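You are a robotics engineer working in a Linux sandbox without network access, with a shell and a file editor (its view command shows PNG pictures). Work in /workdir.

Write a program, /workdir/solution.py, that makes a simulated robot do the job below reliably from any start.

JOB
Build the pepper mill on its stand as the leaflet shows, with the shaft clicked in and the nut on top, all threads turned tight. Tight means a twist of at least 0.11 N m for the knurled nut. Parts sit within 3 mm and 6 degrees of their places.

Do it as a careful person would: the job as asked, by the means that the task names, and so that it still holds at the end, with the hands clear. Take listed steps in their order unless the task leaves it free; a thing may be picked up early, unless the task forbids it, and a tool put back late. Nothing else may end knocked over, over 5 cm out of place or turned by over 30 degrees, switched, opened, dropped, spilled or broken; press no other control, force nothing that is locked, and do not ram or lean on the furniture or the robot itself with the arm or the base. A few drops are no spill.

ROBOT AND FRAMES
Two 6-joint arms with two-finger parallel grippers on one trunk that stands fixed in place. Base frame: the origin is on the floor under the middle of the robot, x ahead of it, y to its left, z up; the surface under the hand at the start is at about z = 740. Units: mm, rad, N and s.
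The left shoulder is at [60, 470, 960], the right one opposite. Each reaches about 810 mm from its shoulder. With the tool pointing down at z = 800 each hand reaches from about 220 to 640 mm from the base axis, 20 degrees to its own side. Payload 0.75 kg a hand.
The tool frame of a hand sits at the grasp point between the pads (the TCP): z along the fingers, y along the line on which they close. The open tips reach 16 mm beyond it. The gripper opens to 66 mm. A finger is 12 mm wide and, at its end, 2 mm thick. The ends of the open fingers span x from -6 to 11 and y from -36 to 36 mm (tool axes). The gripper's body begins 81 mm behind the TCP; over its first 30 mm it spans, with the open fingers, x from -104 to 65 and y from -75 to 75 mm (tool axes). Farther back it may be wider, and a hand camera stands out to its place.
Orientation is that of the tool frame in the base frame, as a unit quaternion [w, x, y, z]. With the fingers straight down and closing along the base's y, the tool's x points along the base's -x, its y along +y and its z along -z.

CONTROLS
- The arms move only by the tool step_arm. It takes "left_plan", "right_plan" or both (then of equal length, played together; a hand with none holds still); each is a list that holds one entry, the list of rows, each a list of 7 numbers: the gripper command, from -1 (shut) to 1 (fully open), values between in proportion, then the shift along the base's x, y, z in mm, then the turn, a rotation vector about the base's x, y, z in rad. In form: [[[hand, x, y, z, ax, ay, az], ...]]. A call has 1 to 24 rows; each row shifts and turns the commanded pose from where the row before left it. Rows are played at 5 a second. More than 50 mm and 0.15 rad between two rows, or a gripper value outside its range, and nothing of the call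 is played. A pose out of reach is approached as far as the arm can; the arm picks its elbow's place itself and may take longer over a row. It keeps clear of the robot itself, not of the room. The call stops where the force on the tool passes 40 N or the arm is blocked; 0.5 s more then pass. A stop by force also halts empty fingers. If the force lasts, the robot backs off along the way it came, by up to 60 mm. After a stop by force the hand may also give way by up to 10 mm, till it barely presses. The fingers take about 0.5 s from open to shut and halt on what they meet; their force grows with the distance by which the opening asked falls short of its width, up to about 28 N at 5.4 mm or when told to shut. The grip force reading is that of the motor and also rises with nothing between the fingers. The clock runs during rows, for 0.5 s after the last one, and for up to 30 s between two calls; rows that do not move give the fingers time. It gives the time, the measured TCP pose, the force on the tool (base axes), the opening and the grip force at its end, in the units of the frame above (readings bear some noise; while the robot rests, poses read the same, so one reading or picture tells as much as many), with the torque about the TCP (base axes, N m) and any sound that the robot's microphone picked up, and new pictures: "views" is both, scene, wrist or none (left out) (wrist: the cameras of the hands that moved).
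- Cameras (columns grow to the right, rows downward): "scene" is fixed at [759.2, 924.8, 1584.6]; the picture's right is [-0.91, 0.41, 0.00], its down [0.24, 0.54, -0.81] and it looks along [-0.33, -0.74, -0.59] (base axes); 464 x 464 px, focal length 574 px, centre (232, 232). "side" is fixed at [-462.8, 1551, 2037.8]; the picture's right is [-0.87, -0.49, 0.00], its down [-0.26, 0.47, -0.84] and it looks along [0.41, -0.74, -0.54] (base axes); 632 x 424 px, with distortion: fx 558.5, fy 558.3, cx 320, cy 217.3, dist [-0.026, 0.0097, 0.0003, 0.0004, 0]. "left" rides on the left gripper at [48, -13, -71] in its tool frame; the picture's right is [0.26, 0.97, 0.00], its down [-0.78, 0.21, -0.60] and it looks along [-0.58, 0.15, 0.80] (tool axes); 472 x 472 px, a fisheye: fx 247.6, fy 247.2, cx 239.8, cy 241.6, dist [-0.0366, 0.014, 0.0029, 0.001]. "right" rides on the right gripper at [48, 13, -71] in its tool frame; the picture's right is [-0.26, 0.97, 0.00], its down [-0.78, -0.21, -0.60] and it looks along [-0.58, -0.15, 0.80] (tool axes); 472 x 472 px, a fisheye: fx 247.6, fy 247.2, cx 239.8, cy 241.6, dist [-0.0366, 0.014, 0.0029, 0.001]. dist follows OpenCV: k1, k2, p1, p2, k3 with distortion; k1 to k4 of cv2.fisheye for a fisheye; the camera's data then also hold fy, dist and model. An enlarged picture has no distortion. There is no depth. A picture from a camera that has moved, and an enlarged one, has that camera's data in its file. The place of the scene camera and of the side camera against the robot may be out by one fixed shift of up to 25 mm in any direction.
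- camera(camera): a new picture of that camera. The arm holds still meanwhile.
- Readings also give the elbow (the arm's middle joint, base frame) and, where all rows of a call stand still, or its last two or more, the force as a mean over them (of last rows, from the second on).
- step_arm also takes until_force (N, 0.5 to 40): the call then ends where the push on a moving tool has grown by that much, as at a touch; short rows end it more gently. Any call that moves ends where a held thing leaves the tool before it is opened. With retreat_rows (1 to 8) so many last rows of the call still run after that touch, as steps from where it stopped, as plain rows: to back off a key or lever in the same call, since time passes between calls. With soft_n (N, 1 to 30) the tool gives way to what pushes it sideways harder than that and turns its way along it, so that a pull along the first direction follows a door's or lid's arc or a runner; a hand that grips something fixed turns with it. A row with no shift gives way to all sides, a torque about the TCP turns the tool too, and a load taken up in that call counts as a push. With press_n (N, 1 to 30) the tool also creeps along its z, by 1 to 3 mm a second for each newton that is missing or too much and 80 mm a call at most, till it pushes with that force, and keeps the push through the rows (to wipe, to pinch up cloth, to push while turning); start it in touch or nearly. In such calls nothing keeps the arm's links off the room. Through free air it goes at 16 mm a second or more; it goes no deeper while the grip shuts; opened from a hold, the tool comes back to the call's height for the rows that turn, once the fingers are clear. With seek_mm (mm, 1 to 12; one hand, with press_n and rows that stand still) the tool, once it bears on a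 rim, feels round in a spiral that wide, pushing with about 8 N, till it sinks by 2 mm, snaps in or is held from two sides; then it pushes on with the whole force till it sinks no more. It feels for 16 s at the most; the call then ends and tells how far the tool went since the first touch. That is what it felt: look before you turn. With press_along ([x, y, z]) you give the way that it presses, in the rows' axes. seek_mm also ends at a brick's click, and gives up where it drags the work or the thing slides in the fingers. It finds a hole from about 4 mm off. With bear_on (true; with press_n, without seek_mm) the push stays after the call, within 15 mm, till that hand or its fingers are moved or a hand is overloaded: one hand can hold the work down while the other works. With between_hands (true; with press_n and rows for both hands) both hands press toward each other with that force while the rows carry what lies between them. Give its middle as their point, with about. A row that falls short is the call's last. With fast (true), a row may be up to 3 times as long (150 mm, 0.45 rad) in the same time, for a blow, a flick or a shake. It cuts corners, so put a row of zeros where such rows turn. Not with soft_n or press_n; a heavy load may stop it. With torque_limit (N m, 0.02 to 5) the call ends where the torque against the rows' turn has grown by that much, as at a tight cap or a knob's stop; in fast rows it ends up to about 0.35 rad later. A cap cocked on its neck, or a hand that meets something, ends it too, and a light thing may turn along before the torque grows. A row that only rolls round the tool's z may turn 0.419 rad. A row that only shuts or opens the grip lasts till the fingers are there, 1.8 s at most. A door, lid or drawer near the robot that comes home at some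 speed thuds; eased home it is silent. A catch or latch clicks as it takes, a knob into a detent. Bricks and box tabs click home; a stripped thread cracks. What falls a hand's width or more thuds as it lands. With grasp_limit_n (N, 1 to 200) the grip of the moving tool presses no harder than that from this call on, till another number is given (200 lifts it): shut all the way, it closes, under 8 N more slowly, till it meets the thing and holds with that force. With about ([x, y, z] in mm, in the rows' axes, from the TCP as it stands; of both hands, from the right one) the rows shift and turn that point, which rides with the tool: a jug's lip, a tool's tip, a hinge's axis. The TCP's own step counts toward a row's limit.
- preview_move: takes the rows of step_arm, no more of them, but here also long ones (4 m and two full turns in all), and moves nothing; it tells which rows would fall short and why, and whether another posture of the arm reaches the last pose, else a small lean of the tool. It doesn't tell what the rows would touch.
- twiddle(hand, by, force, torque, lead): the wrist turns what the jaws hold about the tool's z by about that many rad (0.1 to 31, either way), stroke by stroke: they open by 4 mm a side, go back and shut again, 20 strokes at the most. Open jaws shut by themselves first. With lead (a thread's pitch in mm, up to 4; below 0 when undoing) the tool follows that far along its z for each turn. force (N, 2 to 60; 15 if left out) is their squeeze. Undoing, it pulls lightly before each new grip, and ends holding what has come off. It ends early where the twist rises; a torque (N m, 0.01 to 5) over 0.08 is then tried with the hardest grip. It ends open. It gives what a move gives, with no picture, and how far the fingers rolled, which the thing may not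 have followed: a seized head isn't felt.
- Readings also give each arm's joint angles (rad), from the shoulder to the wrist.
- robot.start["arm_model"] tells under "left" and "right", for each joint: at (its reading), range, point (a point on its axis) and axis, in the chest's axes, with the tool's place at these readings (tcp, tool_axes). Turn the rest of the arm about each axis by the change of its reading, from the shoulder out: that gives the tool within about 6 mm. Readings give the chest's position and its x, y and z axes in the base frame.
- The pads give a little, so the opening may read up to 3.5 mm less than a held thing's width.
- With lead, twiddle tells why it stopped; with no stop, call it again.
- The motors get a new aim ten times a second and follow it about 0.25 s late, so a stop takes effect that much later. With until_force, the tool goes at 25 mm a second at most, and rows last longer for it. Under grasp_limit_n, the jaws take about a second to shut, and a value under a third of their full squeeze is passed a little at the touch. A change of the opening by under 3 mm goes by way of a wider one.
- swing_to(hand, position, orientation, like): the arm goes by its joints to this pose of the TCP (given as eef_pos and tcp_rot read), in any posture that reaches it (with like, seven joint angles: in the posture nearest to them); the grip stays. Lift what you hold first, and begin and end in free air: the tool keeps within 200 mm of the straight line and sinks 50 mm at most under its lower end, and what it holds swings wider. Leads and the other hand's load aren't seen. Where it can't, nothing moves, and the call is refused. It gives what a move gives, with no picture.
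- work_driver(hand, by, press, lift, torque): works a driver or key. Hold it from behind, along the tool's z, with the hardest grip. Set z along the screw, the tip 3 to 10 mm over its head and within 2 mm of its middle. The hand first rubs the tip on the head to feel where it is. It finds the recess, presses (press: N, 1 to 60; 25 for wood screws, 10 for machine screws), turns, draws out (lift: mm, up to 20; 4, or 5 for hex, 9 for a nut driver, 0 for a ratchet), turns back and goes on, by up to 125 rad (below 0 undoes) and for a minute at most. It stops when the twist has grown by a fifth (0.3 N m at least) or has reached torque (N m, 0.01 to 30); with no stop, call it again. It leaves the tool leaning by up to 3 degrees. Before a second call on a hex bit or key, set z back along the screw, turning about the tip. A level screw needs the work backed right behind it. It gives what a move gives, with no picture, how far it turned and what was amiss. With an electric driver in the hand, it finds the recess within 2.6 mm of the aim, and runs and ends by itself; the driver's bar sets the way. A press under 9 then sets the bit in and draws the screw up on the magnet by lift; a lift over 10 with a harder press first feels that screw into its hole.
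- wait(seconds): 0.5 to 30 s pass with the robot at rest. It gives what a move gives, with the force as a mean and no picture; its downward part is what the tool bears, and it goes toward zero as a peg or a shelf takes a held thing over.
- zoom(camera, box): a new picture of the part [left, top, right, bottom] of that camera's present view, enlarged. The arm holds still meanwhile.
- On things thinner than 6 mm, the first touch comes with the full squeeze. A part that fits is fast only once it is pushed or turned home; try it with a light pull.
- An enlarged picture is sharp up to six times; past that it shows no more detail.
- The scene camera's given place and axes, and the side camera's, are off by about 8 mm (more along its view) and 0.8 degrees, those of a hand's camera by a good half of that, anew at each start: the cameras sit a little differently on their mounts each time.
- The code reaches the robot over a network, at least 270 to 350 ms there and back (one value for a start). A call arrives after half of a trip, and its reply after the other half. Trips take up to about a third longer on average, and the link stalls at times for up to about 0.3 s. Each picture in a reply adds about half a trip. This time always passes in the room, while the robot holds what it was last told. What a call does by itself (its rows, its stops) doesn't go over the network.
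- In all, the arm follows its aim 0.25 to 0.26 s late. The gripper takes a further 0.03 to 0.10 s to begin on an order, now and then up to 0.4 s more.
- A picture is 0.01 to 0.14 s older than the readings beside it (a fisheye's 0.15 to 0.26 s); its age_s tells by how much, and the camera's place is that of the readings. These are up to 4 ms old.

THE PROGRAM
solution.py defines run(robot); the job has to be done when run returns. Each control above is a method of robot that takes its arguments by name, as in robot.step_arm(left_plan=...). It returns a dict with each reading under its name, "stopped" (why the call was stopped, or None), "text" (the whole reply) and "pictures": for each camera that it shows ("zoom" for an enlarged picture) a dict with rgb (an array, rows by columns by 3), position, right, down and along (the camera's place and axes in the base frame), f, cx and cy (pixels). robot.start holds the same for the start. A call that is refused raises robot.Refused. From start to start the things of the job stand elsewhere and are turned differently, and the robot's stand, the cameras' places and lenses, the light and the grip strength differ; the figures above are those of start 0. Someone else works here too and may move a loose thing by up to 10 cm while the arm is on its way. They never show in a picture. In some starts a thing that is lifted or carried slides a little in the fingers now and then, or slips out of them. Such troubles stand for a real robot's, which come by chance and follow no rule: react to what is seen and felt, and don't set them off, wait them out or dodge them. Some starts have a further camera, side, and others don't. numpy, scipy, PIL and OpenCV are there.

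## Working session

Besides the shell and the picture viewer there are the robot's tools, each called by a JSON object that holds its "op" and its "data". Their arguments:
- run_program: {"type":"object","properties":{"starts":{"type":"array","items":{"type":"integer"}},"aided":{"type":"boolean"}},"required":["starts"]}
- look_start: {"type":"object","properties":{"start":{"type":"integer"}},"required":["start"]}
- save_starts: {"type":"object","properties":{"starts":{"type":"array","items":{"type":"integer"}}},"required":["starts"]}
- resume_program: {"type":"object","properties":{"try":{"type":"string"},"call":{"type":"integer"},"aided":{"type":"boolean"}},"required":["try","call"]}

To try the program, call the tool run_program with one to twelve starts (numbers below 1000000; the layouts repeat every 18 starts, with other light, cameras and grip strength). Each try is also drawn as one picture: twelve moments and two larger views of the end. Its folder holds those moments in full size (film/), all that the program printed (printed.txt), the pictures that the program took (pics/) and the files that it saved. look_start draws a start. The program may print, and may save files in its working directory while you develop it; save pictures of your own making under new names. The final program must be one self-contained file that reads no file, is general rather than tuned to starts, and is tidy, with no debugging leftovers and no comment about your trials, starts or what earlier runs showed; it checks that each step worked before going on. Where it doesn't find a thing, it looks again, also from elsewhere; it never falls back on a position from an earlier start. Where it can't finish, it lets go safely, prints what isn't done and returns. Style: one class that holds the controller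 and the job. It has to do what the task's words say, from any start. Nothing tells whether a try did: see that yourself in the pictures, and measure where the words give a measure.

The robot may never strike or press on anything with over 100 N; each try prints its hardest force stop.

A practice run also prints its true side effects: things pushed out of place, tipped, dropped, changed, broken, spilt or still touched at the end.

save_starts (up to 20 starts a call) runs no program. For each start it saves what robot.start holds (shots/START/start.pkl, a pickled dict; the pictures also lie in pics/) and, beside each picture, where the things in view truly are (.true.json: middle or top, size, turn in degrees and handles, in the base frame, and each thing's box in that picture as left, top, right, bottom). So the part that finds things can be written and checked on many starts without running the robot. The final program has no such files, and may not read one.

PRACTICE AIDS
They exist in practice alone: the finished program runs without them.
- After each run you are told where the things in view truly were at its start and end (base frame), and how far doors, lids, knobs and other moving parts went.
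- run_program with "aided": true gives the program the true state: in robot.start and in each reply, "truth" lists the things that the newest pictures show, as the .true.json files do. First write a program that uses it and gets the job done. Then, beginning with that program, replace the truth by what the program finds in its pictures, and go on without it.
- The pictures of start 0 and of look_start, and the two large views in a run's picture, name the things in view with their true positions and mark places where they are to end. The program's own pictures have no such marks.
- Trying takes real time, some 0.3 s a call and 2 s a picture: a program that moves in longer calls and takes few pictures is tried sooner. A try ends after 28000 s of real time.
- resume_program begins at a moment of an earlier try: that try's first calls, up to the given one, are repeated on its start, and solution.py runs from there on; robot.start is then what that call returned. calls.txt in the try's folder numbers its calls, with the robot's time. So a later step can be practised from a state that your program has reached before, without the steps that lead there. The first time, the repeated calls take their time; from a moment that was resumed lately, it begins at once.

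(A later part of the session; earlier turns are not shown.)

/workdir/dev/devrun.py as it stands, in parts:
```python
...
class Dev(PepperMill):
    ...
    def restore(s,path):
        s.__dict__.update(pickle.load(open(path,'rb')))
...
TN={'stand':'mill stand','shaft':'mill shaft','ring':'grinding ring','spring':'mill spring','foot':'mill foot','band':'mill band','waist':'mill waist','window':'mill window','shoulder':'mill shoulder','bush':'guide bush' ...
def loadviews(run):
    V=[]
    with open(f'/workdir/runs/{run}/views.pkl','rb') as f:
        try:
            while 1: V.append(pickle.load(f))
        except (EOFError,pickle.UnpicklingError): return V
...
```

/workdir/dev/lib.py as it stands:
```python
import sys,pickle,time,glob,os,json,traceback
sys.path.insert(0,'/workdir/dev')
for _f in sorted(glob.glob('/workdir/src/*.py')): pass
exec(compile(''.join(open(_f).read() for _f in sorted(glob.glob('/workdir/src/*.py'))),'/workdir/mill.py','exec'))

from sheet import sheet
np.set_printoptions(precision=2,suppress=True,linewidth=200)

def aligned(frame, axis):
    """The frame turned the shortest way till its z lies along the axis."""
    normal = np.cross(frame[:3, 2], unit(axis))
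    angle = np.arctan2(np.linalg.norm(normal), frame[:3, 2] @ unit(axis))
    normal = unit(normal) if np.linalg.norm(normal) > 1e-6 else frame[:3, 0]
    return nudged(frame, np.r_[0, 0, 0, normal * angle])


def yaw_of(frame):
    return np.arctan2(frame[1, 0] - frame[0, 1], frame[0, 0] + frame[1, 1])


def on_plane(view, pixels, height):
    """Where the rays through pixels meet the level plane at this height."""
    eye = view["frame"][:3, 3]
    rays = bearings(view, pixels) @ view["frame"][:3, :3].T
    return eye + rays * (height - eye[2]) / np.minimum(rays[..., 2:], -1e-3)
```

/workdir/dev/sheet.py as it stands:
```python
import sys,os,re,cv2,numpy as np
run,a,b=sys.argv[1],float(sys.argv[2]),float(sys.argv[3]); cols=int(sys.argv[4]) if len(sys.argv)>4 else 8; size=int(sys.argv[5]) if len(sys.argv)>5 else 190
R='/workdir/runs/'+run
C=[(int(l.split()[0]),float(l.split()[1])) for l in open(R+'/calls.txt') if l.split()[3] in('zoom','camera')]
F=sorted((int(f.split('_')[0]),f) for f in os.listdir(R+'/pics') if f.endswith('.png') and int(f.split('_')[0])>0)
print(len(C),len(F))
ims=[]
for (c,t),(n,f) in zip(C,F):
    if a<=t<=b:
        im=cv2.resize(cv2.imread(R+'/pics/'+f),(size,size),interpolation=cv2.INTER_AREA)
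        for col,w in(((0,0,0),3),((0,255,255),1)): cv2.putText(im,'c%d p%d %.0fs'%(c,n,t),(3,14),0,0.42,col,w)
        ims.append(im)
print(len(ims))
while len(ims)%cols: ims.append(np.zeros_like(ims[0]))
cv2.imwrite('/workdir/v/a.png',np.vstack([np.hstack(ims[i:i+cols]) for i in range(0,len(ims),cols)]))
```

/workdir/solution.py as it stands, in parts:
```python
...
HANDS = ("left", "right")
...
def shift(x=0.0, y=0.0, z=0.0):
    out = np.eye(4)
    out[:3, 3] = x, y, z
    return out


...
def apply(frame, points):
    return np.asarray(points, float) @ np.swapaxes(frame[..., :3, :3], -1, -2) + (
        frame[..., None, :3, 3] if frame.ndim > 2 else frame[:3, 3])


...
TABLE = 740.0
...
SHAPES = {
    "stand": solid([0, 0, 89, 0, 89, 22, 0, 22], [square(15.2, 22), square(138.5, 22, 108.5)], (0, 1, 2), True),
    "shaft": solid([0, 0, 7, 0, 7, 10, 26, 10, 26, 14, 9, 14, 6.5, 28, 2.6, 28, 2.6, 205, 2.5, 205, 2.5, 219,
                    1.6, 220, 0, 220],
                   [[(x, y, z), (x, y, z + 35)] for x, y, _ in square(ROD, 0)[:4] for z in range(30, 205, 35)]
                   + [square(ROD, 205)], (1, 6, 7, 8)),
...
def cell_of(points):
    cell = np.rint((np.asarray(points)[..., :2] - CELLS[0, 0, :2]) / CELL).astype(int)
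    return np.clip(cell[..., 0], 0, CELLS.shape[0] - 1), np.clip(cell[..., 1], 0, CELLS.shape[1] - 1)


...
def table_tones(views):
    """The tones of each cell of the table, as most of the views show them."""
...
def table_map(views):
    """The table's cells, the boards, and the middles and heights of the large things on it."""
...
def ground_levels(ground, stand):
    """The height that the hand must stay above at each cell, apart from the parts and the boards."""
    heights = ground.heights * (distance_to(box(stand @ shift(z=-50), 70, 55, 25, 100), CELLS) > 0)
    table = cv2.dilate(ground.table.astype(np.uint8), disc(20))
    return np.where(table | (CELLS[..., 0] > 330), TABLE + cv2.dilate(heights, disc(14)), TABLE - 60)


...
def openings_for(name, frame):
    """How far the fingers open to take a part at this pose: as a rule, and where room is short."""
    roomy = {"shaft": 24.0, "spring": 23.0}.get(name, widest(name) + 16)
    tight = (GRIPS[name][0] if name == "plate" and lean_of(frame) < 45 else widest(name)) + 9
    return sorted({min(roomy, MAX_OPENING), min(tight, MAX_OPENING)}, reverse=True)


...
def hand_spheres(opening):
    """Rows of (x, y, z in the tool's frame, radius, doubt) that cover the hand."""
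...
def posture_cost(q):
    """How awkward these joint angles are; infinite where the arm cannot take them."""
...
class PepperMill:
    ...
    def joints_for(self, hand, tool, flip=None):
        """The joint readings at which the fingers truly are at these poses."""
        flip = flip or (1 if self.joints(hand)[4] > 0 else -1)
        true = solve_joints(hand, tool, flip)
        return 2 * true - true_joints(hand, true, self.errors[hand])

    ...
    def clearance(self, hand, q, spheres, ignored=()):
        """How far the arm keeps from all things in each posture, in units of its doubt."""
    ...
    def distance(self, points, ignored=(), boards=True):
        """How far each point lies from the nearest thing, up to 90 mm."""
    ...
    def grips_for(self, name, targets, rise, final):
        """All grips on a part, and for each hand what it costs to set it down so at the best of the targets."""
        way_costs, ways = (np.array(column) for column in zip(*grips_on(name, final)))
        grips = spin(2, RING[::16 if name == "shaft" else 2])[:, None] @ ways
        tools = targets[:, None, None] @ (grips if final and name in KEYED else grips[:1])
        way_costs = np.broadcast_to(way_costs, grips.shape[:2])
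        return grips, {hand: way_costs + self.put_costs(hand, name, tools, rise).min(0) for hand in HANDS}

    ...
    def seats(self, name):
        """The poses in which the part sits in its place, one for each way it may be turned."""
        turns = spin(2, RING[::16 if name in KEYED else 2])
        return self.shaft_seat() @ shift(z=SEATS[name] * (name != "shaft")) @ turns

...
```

View /workdir/v/a.png

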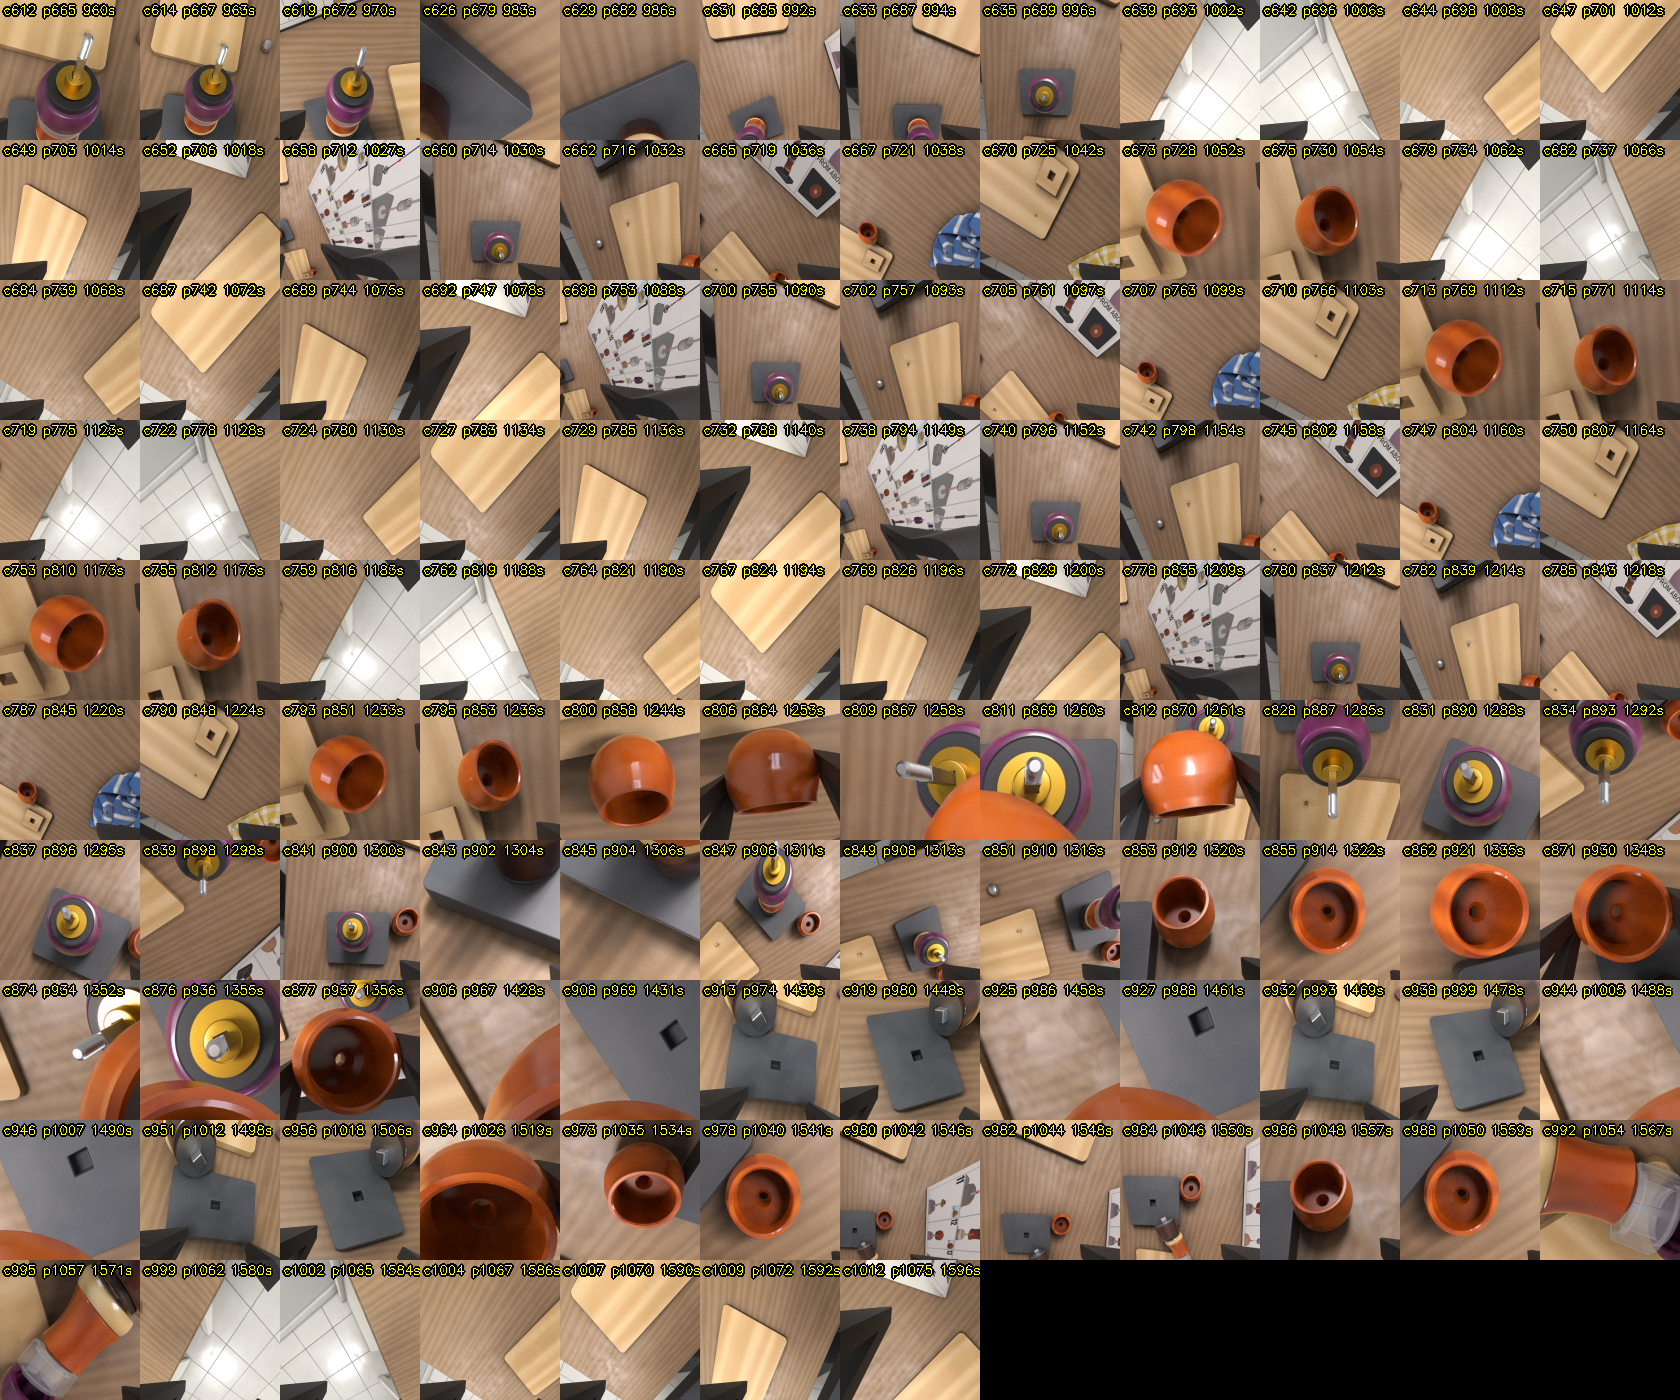

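```bash
cd /workdir && cat > dev/t_why2.py <<'EOF'
from devrun import *
class O(Dev):
    def __init__(s,ck): s.restore(ck); s.reading={}
    def say(s,*a): print(*a)
run,n=sys.argv[1:3]
d=O('/workdir/runs/%s/ready.ck'%run); d.tried=[]
V=[v for v in loadviews(run) if 'tag' not in v][:34]
for v in V: v['wood']=d.wood[v['hand']]
g=table_map(V); g.levels=ground_levels(g,d.places['stand']); d.ground=g
T=V[-1]['truth']; print(T[TN[n]])
F=shift(*(np.array(T[TN[n]]['centre'])-[0,0,SHAPES[n].height/2])); d.places[n]=F
print({k:v[:3,3].round().tolist() for k,v in d.places.items()})
print(d.ground.levels[cell_of(F[:3,3])])
g,_=d.grips_for(n,d.seats(n),40,False)
op=openings_for(n,F)[-1]; sp=hand_spheres(op)
for h in HANDS:
    tools=(F@g).reshape(-1,4,4); q=d.joints_for(h,tools,1); pc=posture_cost(q)
    lean=(180-np.degrees(np.arccos(tools[:,2,2].clip(-1,1))))*np.sign(tools[:,2,0])
    for L in (0,24,42,46):
        ok=(pc<20)&(np.abs(np.abs(lean)-L)<1)
        if not ok.any(): continue
        room=d.clearance(h,q[ok],sp,[n]); i=room.argmax(); t=tools[ok][i]
        P=apply(t,sp[:,:3]); r=(d.distance(P,[n])-sp[:,3])/sp[:,4]; j=r.argmin()
        print(h,L,ok.sum(),'%.1f %.1f'%(room[i],r[j]),sp[j,:4],P[j].round())
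im=np.clip((d.ground.levels-TABLE+60)*1.5,0,255).astype(np.uint8)
tone=table_tones(V); col=np.clip(128+np.dstack([tone[...,0]*100+tone[...,2]*300,tone[...,0]*100,tone[...,0]*100+tone[...,1]*300]),0,255).astype(np.uint8)
cv2.imwrite('v/a.png',np.vstack([np.dstack([im]*3),col]))
EOF
python3 dev/t_why2.py 035_start43 window; cp dev/full.py solution.py; cat dev/full.py
```

```text
import sys; sys.path.insert(0,'/workdir/dev')
from devrun import *
def run(robot):
    d=Dev(robot); d.guarded(d.build)Traceback (most recent call last):
  File "/workdir/dev/t_why2.py", line 1, in <module>
    from devrun import *
  File "/workdir/dev/devrun.py", line 1, in <module>
    from lib import *
  File "/workdir/dev/lib.py", line 6, in <module>
    from sheet import sheet
  File "/workdir/dev/sheet.py", line 2, in <module>
    run,a,b=sys.argv[1],float(sys.argv[2]),float(sys.argv[3]); cols=int(sys.argv[4]) if len(sys.argv)>4 else 8; size=int(sys.argv[5]) if len(sys.argv)>5 else 190
                        ~~~~~^^^^^^^^^^^^^
ValueError: could not convert string to float: 'window'
```

View /workdir/v/a.png

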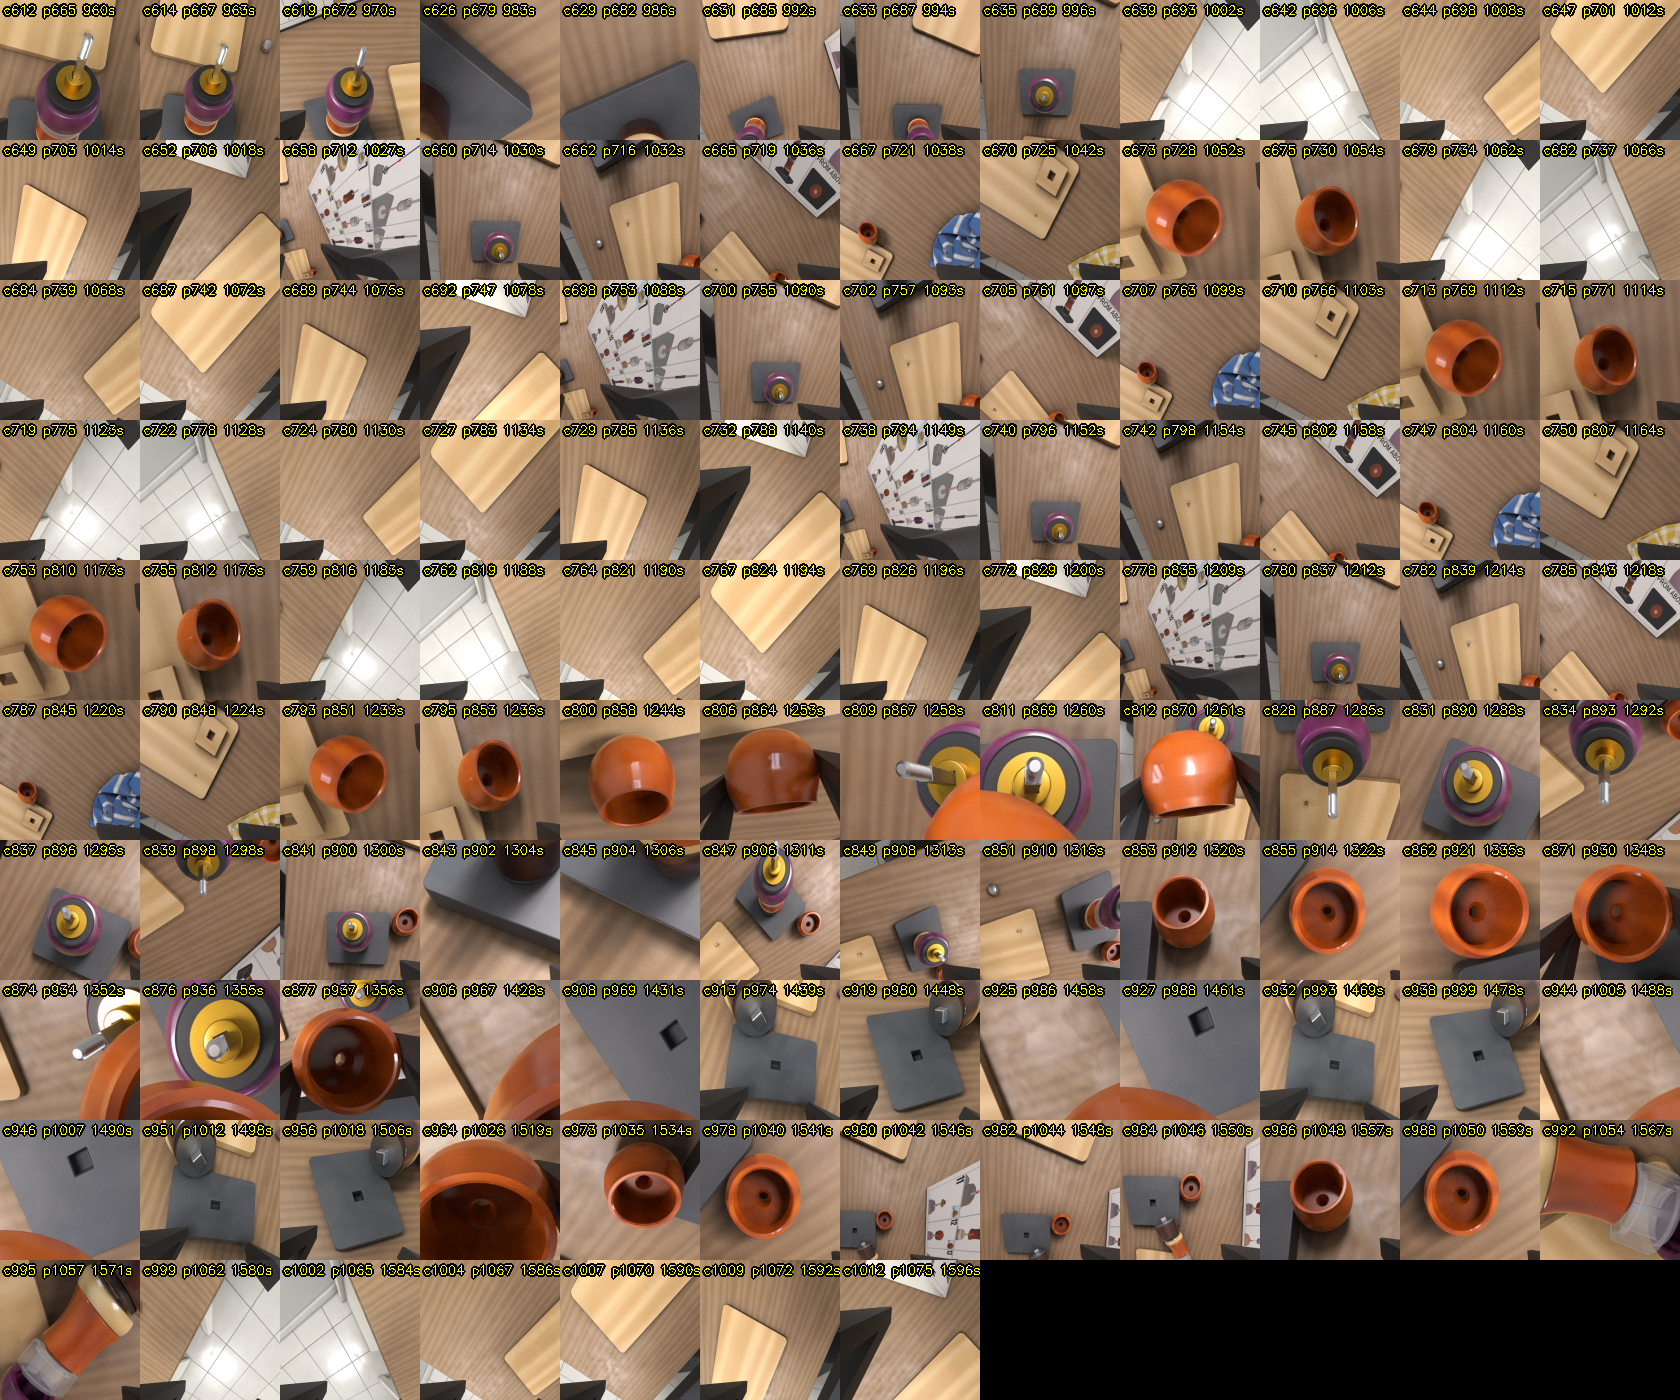

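View /workdir/runs/036_start61/film.png

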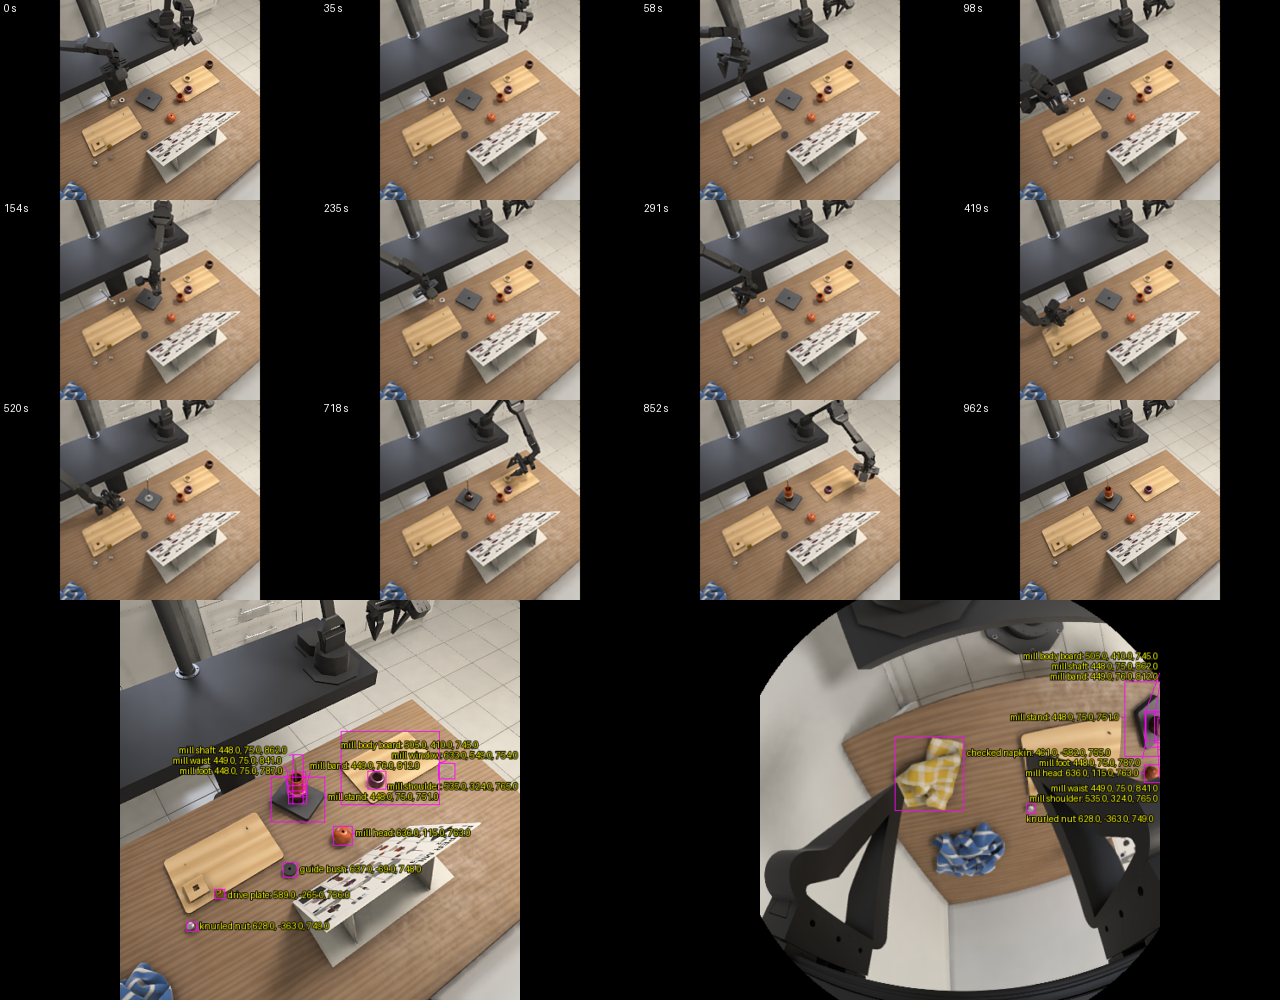

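```bash
cd /workdir && mv dev/sheet.py dev/pics.py && grep -n "sheet(" dev/*.py | head -5; ls dev/__pycache__; cat dev/lib.py; cat dev/fits.py
```

```text
dev/crop.py:9:sheet(ims,'v/a.png',cols,size)
dev/fits.py:13:sheet(ims,'v/a.png',cols,size)
dev/ov.py:18:sheet(out,'/workdir/v/a.png',2)
dev/ov2.py:16:sheet(out,'/workdir/v/a.png',2)
dev/prof.py:62:    sheet(out,'v/a.png',4,472)
base.cpython-313.pyc
devrun.cpython-313.pyc
kin.cpython-313.pyc
lib.cpython-313.pyc
nutx.cpython-313.pyc
seq.cpython-313.pyc
sheet.cpython-313.pyc
import sys,pickle,time,glob,os,json,traceback
sys.path.insert(0,'/workdir/dev')
for _f in sorted(glob.glob('/workdir/src/*.py')): pass
exec(compile(''.join(open(_f).read() for _f in sorted(glob.glob('/workdir/src/*.py'))),'/workdir/mill.py','exec'))

from sheet import sheet
np.set_printoptions(precision=2,suppress=True,linewidth=200)

def aligned(frame, axis):
    """The frame turned the shortest way till its z lies along the axis."""
    normal = np.cross(frame[:3, 2], unit(axis))
    angle = np.arctan2(np.linalg.norm(normal), frame[:3, 2] @ unit(axis))
    normal = unit(normal) if np.linalg.norm(normal) > 1e-6 else frame[:3, 0]
    return nudged(frame, np.r_[0, 0, 0, normal * angle])


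def yaw_of(frame):
    return np.arctan2(frame[1, 0] - frame[0, 1], frame[0, 0] + frame[1, 1])


def on_plane(view, pixels, height):
    """Where the rays through pixels meet the level plane at this height."""
    eye = view["frame"][:3, 3]
    rays = bearings(view, pixels) @ view["frame"][:3, :3].T
    return eye + rays * (height - eye[2]) / np.minimum(rays[..., 2:], -1e-3)


from prof import *
# fits.py run cols size idx... : views with their fitted shapes
from devrun import loadviews
V=loadviews(sys.argv[1])
cols=int(sys.argv[2]); size=int(sys.argv[3]); idx=[]
for a in sys.argv[4:]: idx+=list(range(len(V)))[slice(*[int(x) if x else None for x in a.split(':')])] if ':' in a else [int(a)]
ims=[]
for i in idx:
    v=V[i]; im=np.ascontiguousarray((255*(v['rgb']/255.)**.8).astype(np.uint8))
    fits=v.get('fit',[]); fits=[fits] if isinstance(fits,tuple) else fits
    for n,F in fits: draw(v,SHAPES[n] if isinstance(n,str) else n,F,im=im)
    cv2.putText(im,'%d %s'%(i,v.get('tag','')),(4,18),0,.6,(255,255,0),1); ims.append(im)
sheet(ims,'v/a.png',cols,size)
```

```bash
cd /workdir && cat > dev/sheet.py <<'EOF'
import cv2,numpy as np
def sheet(ims,path,cols=4,size=400):
    ims=[cv2.resize(np.ascontiguousarray(i),(size,size),interpolation=cv2.INTER_AREA) for i in ims]
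    while len(ims)%cols: ims.append(np.zeros_like(ims[0]))
    cv2.imwrite(path,np.vstack([np.hstack(ims[i:i+cols]) for i in range(0,len(ims),cols)])[...,::-1])
EOF
python3 dev/t_why2.py 035_start43 window
```

```text
{'name': 'mill window', 'centre': [633.0, 549.0, 754.0], 'size': [54.0, 54.0, 29.0], 'yaw': 42.0, 'tilt': 0, 'foot_top_z': [740.0, 769.0]}
{'stand': [446.0, 78.0, 748.0], 'window': [633.0, 549.0, 740.0], 'shaft': [375.0, -119.0, 768.0], 'bush': [640.0, -60.0, 745.0], 'spring': [649.0, -276.0, 745.0], 'shoulder': [533.0, 326.0, 745.0], 'foot': [432.0, 594.0, 745.0], 'ring': [360.0, -66.0, 745.0], 'band': [455.0, 378.0, 745.0], 'waist': [554.0, 242.0, 745.0], 'nut': [632.0, -356.0, 745.0], 'plate': [592.0, -259.0, 745.0], 'head': [638.0, 120.0, 745.0]}
740.0
left 0 90 8.4 8.4 [-3.3 32.3 16.5  0. ] [652. 522. 748.]
left 24 93 8.2 8.2 [-3.3 32.3 16.5  0. ] [650. 522. 748.]
left 42 70 7.1 7.1 [-8.31 32.3  -7.05  0.  ] [601. 531. 762.]
left 46 72 7.0 7.0 [ 9.8 32.3 16.5  0. ] [642. 580. 747.]
```

View /workdir/v/a.png

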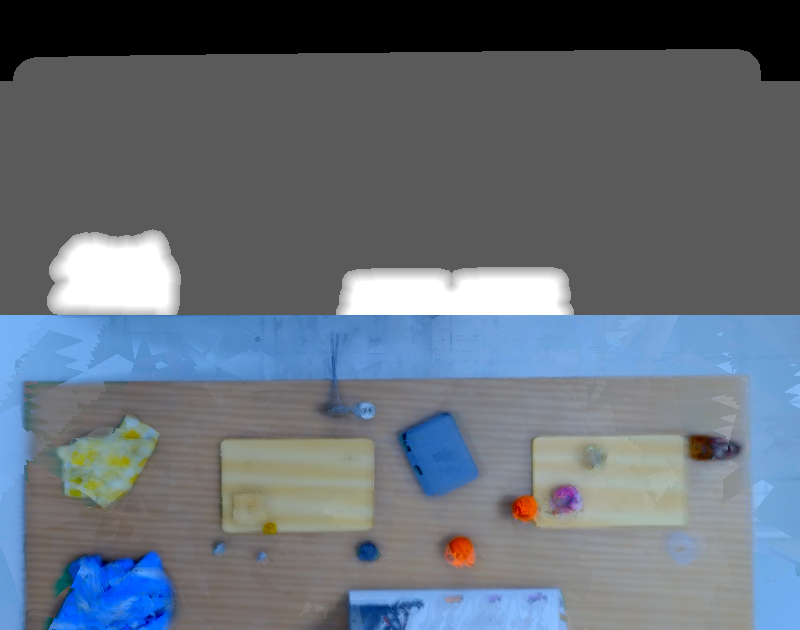

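{"op": "run_program", "data": {"starts": [61,73], "aided": true}}

```text
start 61: the program ran to its end; ended at 853 s after 474 calls; force stops 0; side effects: none; picture: runs/037_start61/film.png
truly, at the start (base frame, mm): mill stand middle [448.0, 75.0, 751.0], turned 26.0 degrees; grinding ring middle [360.0, -72.0, 747.0], turned 160.0 degrees; mill spring middle [647.0, -283.0, 751.0], turned -111.0 degrees; mill foot middle [441.0, 593.0, 760.0], turned -37.0 degrees; mill band middle [458.0, 378.0, 759.0], turned 91.0 degrees; mill waist middle [557.0, 240.0, 771.0], turned -80.0 degrees; mill window middle [633.0, 549.0, 754.0], turned 42.0 degrees; mill shoulder middle [535.0, 324.0, 765.0], turned 1.0 degrees; guide bush middle [637.0, -69.0, 748.0], turned -14.0 degrees; drive plate middle [589.0, -265.0, 756.0], turned -63.0 degrees; mill head middle [636.0, 115.0, 763.0], turned 85.0 degrees; mill shaft middle [271.0, -139.0, 735.0], turned -83.0 degrees; knurled nut middle [628.0, -363.0, 749.0], turned -22.0 degrees; mill works board middle [505.0, -210.0, 751.0], turned -90.0 degrees; mill body board middle [505.0, 410.0, 745.0], turned -90.0 degrees
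truly, at the end (base frame, mm): mill stand middle [448.0, 75.0, 751.0], turned 26.0 degrees; grinding ring middle [448.0, 76.0, 773.0], turned -89.0 degrees; mill spring middle [449.0, 76.0, 791.0], turned -88.0 degrees; mill foot middle [448.0, 76.0, 787.0], turned 60.0 degrees; mill band middle [448.0, 76.0, 812.0], turned 96.0 degrees; mill waist middle [449.0, 75.0, 841.0], turned -100.0 degrees; mill window middle [633.0, 549.0, 754.0], turned 42.0 degrees; mill shoulder middle [535.0, 324.0, 765.0], turned 1.0 degrees; guide bush middle [637.0, -69.0, 748.0], turned -14.0 degrees; drive plate middle [589.0, -265.0, 756.0], turned -62.0 degrees; mill head middle [636.0, 115.0, 763.0], turned 85.0 degrees; mill shaft middle [448.0, 75.0, 862.0], turned 116.0 degrees; knurled nut middle [628.0, -363.0, 749.0], turned -22.0 degrees; checked napkin middle [461.0, -582.0, 755.0], its own corners [[486.0, -549.0, 741.0], [522.0, -675.0, 741.0], [487.0, -539.0, 749.0], [402.0, -487.0, 741.0]], 31% lying open; mill body board middle [505.0, 410.0, 745.0], turned -90.0 degrees
The shaft is on after 348 s.
Setback with the ring: the ring is no longer there.
The ring is on after 445 s.
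The spring is on after 522 s.
The foot is on after 595 s.
The band is on after 647 s.
The waist is on after 715 s.
Setback with the window: no grip on the window is within reach.
Setback with the window: no grip on the window is within reach.
Setback with the window: no grip on the window is within reach.
Setback with the window: no grip on the window is within reach.
Setback with the window: no grip on the window is within reach.
Not done: the window is not in its place (no grip on the window is within reach). Still to put on: window, shoulder, bush, plate, head, nut. The nut may not be tight.

start 73: the program ran to its end; ended at 1300 s after 775 calls; force stops 0; side effects: none; picture: runs/037_start73/film.png
truly, at the start (base frame, mm): mill stand middle [379.0, -143.0, 751.0], turned 7.0 degrees; grinding ring middle [319.0, -363.0, 755.0], turned 129.0 degrees; mill spring middle [262.0, -175.0, 751.0], turned 166.0 degrees; mill foot middle [367.0, 237.0, 770.0], turned 122.0 degrees; mill band middle [343.0, -21.0, 749.0], turned 9.0 degrees; mill waist middle [516.0, -133.0, 765.0], turned -143.0 degrees; mill window middle [450.0, 366.0, 762.0], turned -157.0 degrees; mill shoulder middle [531.0, 106.0, 761.0], turned 94.0 degrees; guide bush middle [429.0, -393.0, 758.0], turned 52.0 degrees; drive plate middle [453.0, -285.0, 756.0], turned 147.0 degrees; mill head middle [558.0, 246.0, 768.0], turned 68.0 degrees; mill shaft middle [310.0, -464.0, 850.0], turned -5.0 degrees; knurled nut middle [266.0, -358.0, 749.0], turned 170.0 degrees; mill body board middle [441.0, 203.0, 745.0], turned -100.0 degrees
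truly, at the end (base frame, mm): mill stand middle [379.0, -143.0, 751.0], turned 7.0 degrees; grinding ring middle [380.0, -143.0, 773.0], turned 62.0 degrees; mill spring middle [380.0, -143.0, 791.0], turned 161.0 degrees; mill foot middle [381.0, -143.0, 787.0], turned 23.0 degrees; mill band middle [381.0, -143.0, 812.0], turned 79.0 degrees; mill waist middle [381.0, -143.0, 841.0], turned -119.0 degrees; mill window middle [381.0, -143.0, 875.0], turned 31.0 degrees; mill shoulder middle [380.0, -144.0, 900.0], turned 51.0 degrees; guide bush middle [380.0, -143.0, 915.0], turned -6.0 degrees; drive plate middle [379.0, -143.0, 929.0], turned 4.0 degrees; mill head middle [379.0, -143.0, 938.0], turned -12.0 degrees; mill shaft middle [379.0, -143.0, 862.0], turned -86.0 degrees; knurled nut middle [379.0, -143.0, 969.0], turned -1.0 degrees; mill works board middle [416.0, -424.0, 751.0], turned -89.0 degrees
The shaft is on after 196 s.
The ring is on after 252 s.
The spring is on after 317 s.
The foot is on after 389 s.
The band is on after 468 s.
The waist is on after 533 s.
The window is on after 609 s.
The shoulder is on after 672 s.
The bush is on after 734 s.
The plate is on after 812 s.
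The head is on after 886 s.
The nut is on after 946 s.
The mill is built, its nut is tight and its shaft is clicked in.
```

```bash
cd /workdir; cp final.py solution.py; W=200 dev/lg 037_start61 'ready|stand|window|TROUBLE|relay|real' | head -50; W=200 dev/lg 037_start73 'head' | head -30
```

```text
[89 110s] CHECKPOINT ready real 234 cpu 118
[89 110s] [('stand', np.float64(1.0), np.float64(5.0)), ('shaft', np.float64(0.66), np.float64(2.0)), ('ring', np.float64(1.07), np.float64(6.0)), ('spring', np.float64(0.94), np.float64(7.0)), ('foot
[97 150s] inspect stand e[-2.2 2.6 5.1] lean 0.2/0 yaw 0.4 score 1.00 0.40 left v [34, 35]
[109 168s] relay 8.3 right [5.47 -0. 43.5] lean 100 [[0.7025613967450165, -0.7025613967450168, -0.11320321376790671], [344.4359650813746, -134.43596508137458, 770.3942243774695]]
[134 229s] relay 3.6 right [5.87 -0. 49.79] lean 42 [[0.0, 0.0, 1.0], [362.0, -200.0, 743.2772001396896]]
[179 299s] CHECKPOINT held_shaft real 456 cpu 160
[212 348s] CHECKPOINT put_shaft real 516 cpu 162
[222 363s] TROUBLE the ring is no longer there
[251 404s] CHECKPOINT held_ring real 582 cpu 169
[277 445s] CHECKPOINT put_ring real 637 cpu 171
[296 470s] CHECKPOINT held_spring real 663 cpu 173
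[323 522s] CHECKPOINT put_spring real 737 cpu 174
[342 550s] CHECKPOINT held_foot real 773 cpu 177
[371 595s] CHECKPOINT put_foot real 845 cpu 179
[385 617s] CHECKPOINT held_band real 876 cpu 183
[406 647s] CHECKPOINT put_band real 925 cpu 185
[426 678s] CHECKPOINT held_waist real 965 cpu 189
[449 715s] CHECKPOINT put_waist real 1038 cpu 191
[456 725s] inspect window e[-5.8 5. 4.1] lean 0.2/0 score 0.82 0.19 left v [118, 119]
[456 725s] plan window inf left [3.5 -0. 11.23] lean 170 False
[456 725s] TROUBLE no grip on the window is within reach
[460 752s] inspect window e[-6.2 5.5 4.6] lean 0.3/0 score 0.98 0.22 left v [120, 121]
[460 752s] plan window inf left [3.5 -0. 11.23] lean 170 False
[460 752s] TROUBLE no grip on the window is within reach
[464 776s] inspect window e[-6.2 5.4 4.5] lean 0.3/0 score 1.04 0.24 left v [122, 123]
[464 776s] plan window inf left [3.5 -0. 11.23] lean 170 False
[464 776s] TROUBLE no grip on the window is within reach
[468 801s] inspect window e[-6.2 5.5 4.5] lean 0.3/0 score 1.06 0.25 left v [124, 125]
[468 801s] plan window inf left [3.5 -0. 11.23] lean 170 False
[468 801s] TROUBLE no grip on the window is within reach
[472 827s] inspect window e[-6.2 5.4 4.5] lean 0.2/0 score 0.94 0.22 left v [126, 127]
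[472 827s] plan window inf left [3.5 -0. 11.23] lean 170 False
[472 827s] TROUBLE no grip on the window is within reach
RuntimeError: the window is not in its place (no grip on the window is within reach)
[474 853s] real 1259 cpu 298 mem 311
[532 823s] inspect head e[-0.9 1.6 -1.8] lean 15.9/16 score 0.97 0.32 left v [128, 129]
[532 823s] plan head 3.2 left [-2.32 5.59 19.62] lean 46 True
[536 831s] grasp head e[-1.5 1.3 -2.1] lean 16.0/16 score 0.32 [-0.6 -0.1 -0.4 0.5 -0. -0.1] left v [130]
[542 841s] in hand head e[-1.2 1.5 -1.9] lean 15.2/16 score 0.31 [1.1 0.6 -1. -0.6 1. -0.7] left v [131]
[542 841s] CHECKPOINT held_head real 1206 cpu 110
[548 848s] in hand head e[-0.2 2. 1.6] lean 0.4/1 score 0.32 [-0.2 0. -0. -0.1 -0.1 -0.1] left v [134]
[553 856s] above head [-0.1 -0.4 58.6 0.1 0.1 -0.2] F [5.7, -15.0, -1.7] o 53.2 true [0. -1. 58.] tilt 1 yaw -10.0
[554 859s] lower 38 head [-0.4 -0.9 38.5 -0.4 -0. -0.1] F [2.2, -5.6, 4.3] o 53.2 true [0. -1. 38.] tilt 1 yaw -10.0
[555 862s] lower 23 head [-0.4 1. 16.9 0.6 0.3 0.1] F [-5.1, 10.2, 0.0] o 53.2 true [0. 1. 16.] tilt 2 yaw -10.0
[556 863s] lower 10 head [0.3 -0.4 7.9 0.3 0.2 0.2] F [1.1, -2.5, 5.2] o 53.2 true [1. 0. 7.] tilt 2 yaw -10.0
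[557 865s] lower 0 head [0. -2.5 0.3 -0.9 -0.1 0.] F [2.4, -8.3, 9.3] o 53.2 true [1. -2. 0.] tilt 1 yaw -10.0
[558 867s] press head [0.3 -1.8 -0.3 -0.7 -0.5 0.2] F [2.6, -9.7, 11.2] o 53.1 true [1. -1. 0.] tilt 1 yaw -9.0
[559 869s] press head [0.9 -3.5 -0.7 -1.2 -0.6 -0.4] F [-4.2, 7.2, 6.7] o 52.8 true [1. -2. 0.] tilt 1 yaw -10.0
[560 872s] press head [2. -3.4 -1.9 -1.5 -0.9 -0.1] F [3.0, -8.8, 12.7] o 52.3 true [1. -2. 0.] tilt 0 yaw -9.0
[570 886s] seat head e[-0.6 2.5 1.9] lean 1.4/0 score 0.28 [-0.5 -1. -0.3 -1. 0.1 0.] left v [135, 136]
[570 886s] CHECKPOINT put_head real 1311 cpu 112
[615 963s] head head e[-3.1 1.6 -0.3] lean 0.4/0 score 0.18 [-0.5 0. -0.8 -0. -0. -0.] right v [151, 152, 153]
[752 1260s] head head e[-2.6 1.5 -1.4] lean 0.4/0 score 0.21 [-0.2 -0.5 -0.1 0. -0. -0.] right v [157, 158, 159]
```

```bash
cd /workdir && python3 dev/t_why.py 037_start61 put_waist window 633 549 740 740
```

```text
level was 743.3558816020699
[ 412. -357.  740.] [599. -51. 750.]
[405. 261. 740.] [593. 567. 750.]
[ 519. -337.  750.] [ 580. -276.  762.]
[ 461. -312.  750.] [ 469. -304.  762.]
[ 452. -115.  750.] [ 462. -105.  762.]
{'stand': [446.0, 79.0, 743.0], 'shaft': [446.0, 79.0, 755.0], 'ring': [446.0, 79.0, 769.0], 'spring': [446.0, 79.0, 783.0], 'foot': [446.0, 79.0, 769.0], 'band': [445.0, 79.0, 805.0], 'nut': [637.0, -357.0, 745.0], 'shoulder': [531.0, 328.0, 745.0], 'plate': [591.0, -256.0, 745.0], 'bush': [635.0, -63.0, 745.0], 'head': [637.0, 118.0, 745.0], 'window': [633.0, 549.0, 740.0], 'waist': [445.0, 79.0, 819.0]}
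740.0
left 0 90 -36.2 -36.1 [ -3.3 -32.3  16.5   0. ] [606. 568. 749.]
left 24 93 -23.1 -23.1 [-5.14 32.3   7.87  0.  ] [600. 549. 756.]
left 42 66 -24.7 -24.7 [ -5.14 -32.3    7.87   0.  ] [661. 565. 754.]
left 46 72 -25.2 -25.2 [ -5.14 -32.3    7.87   0.  ] [661. 565. 753.]
```

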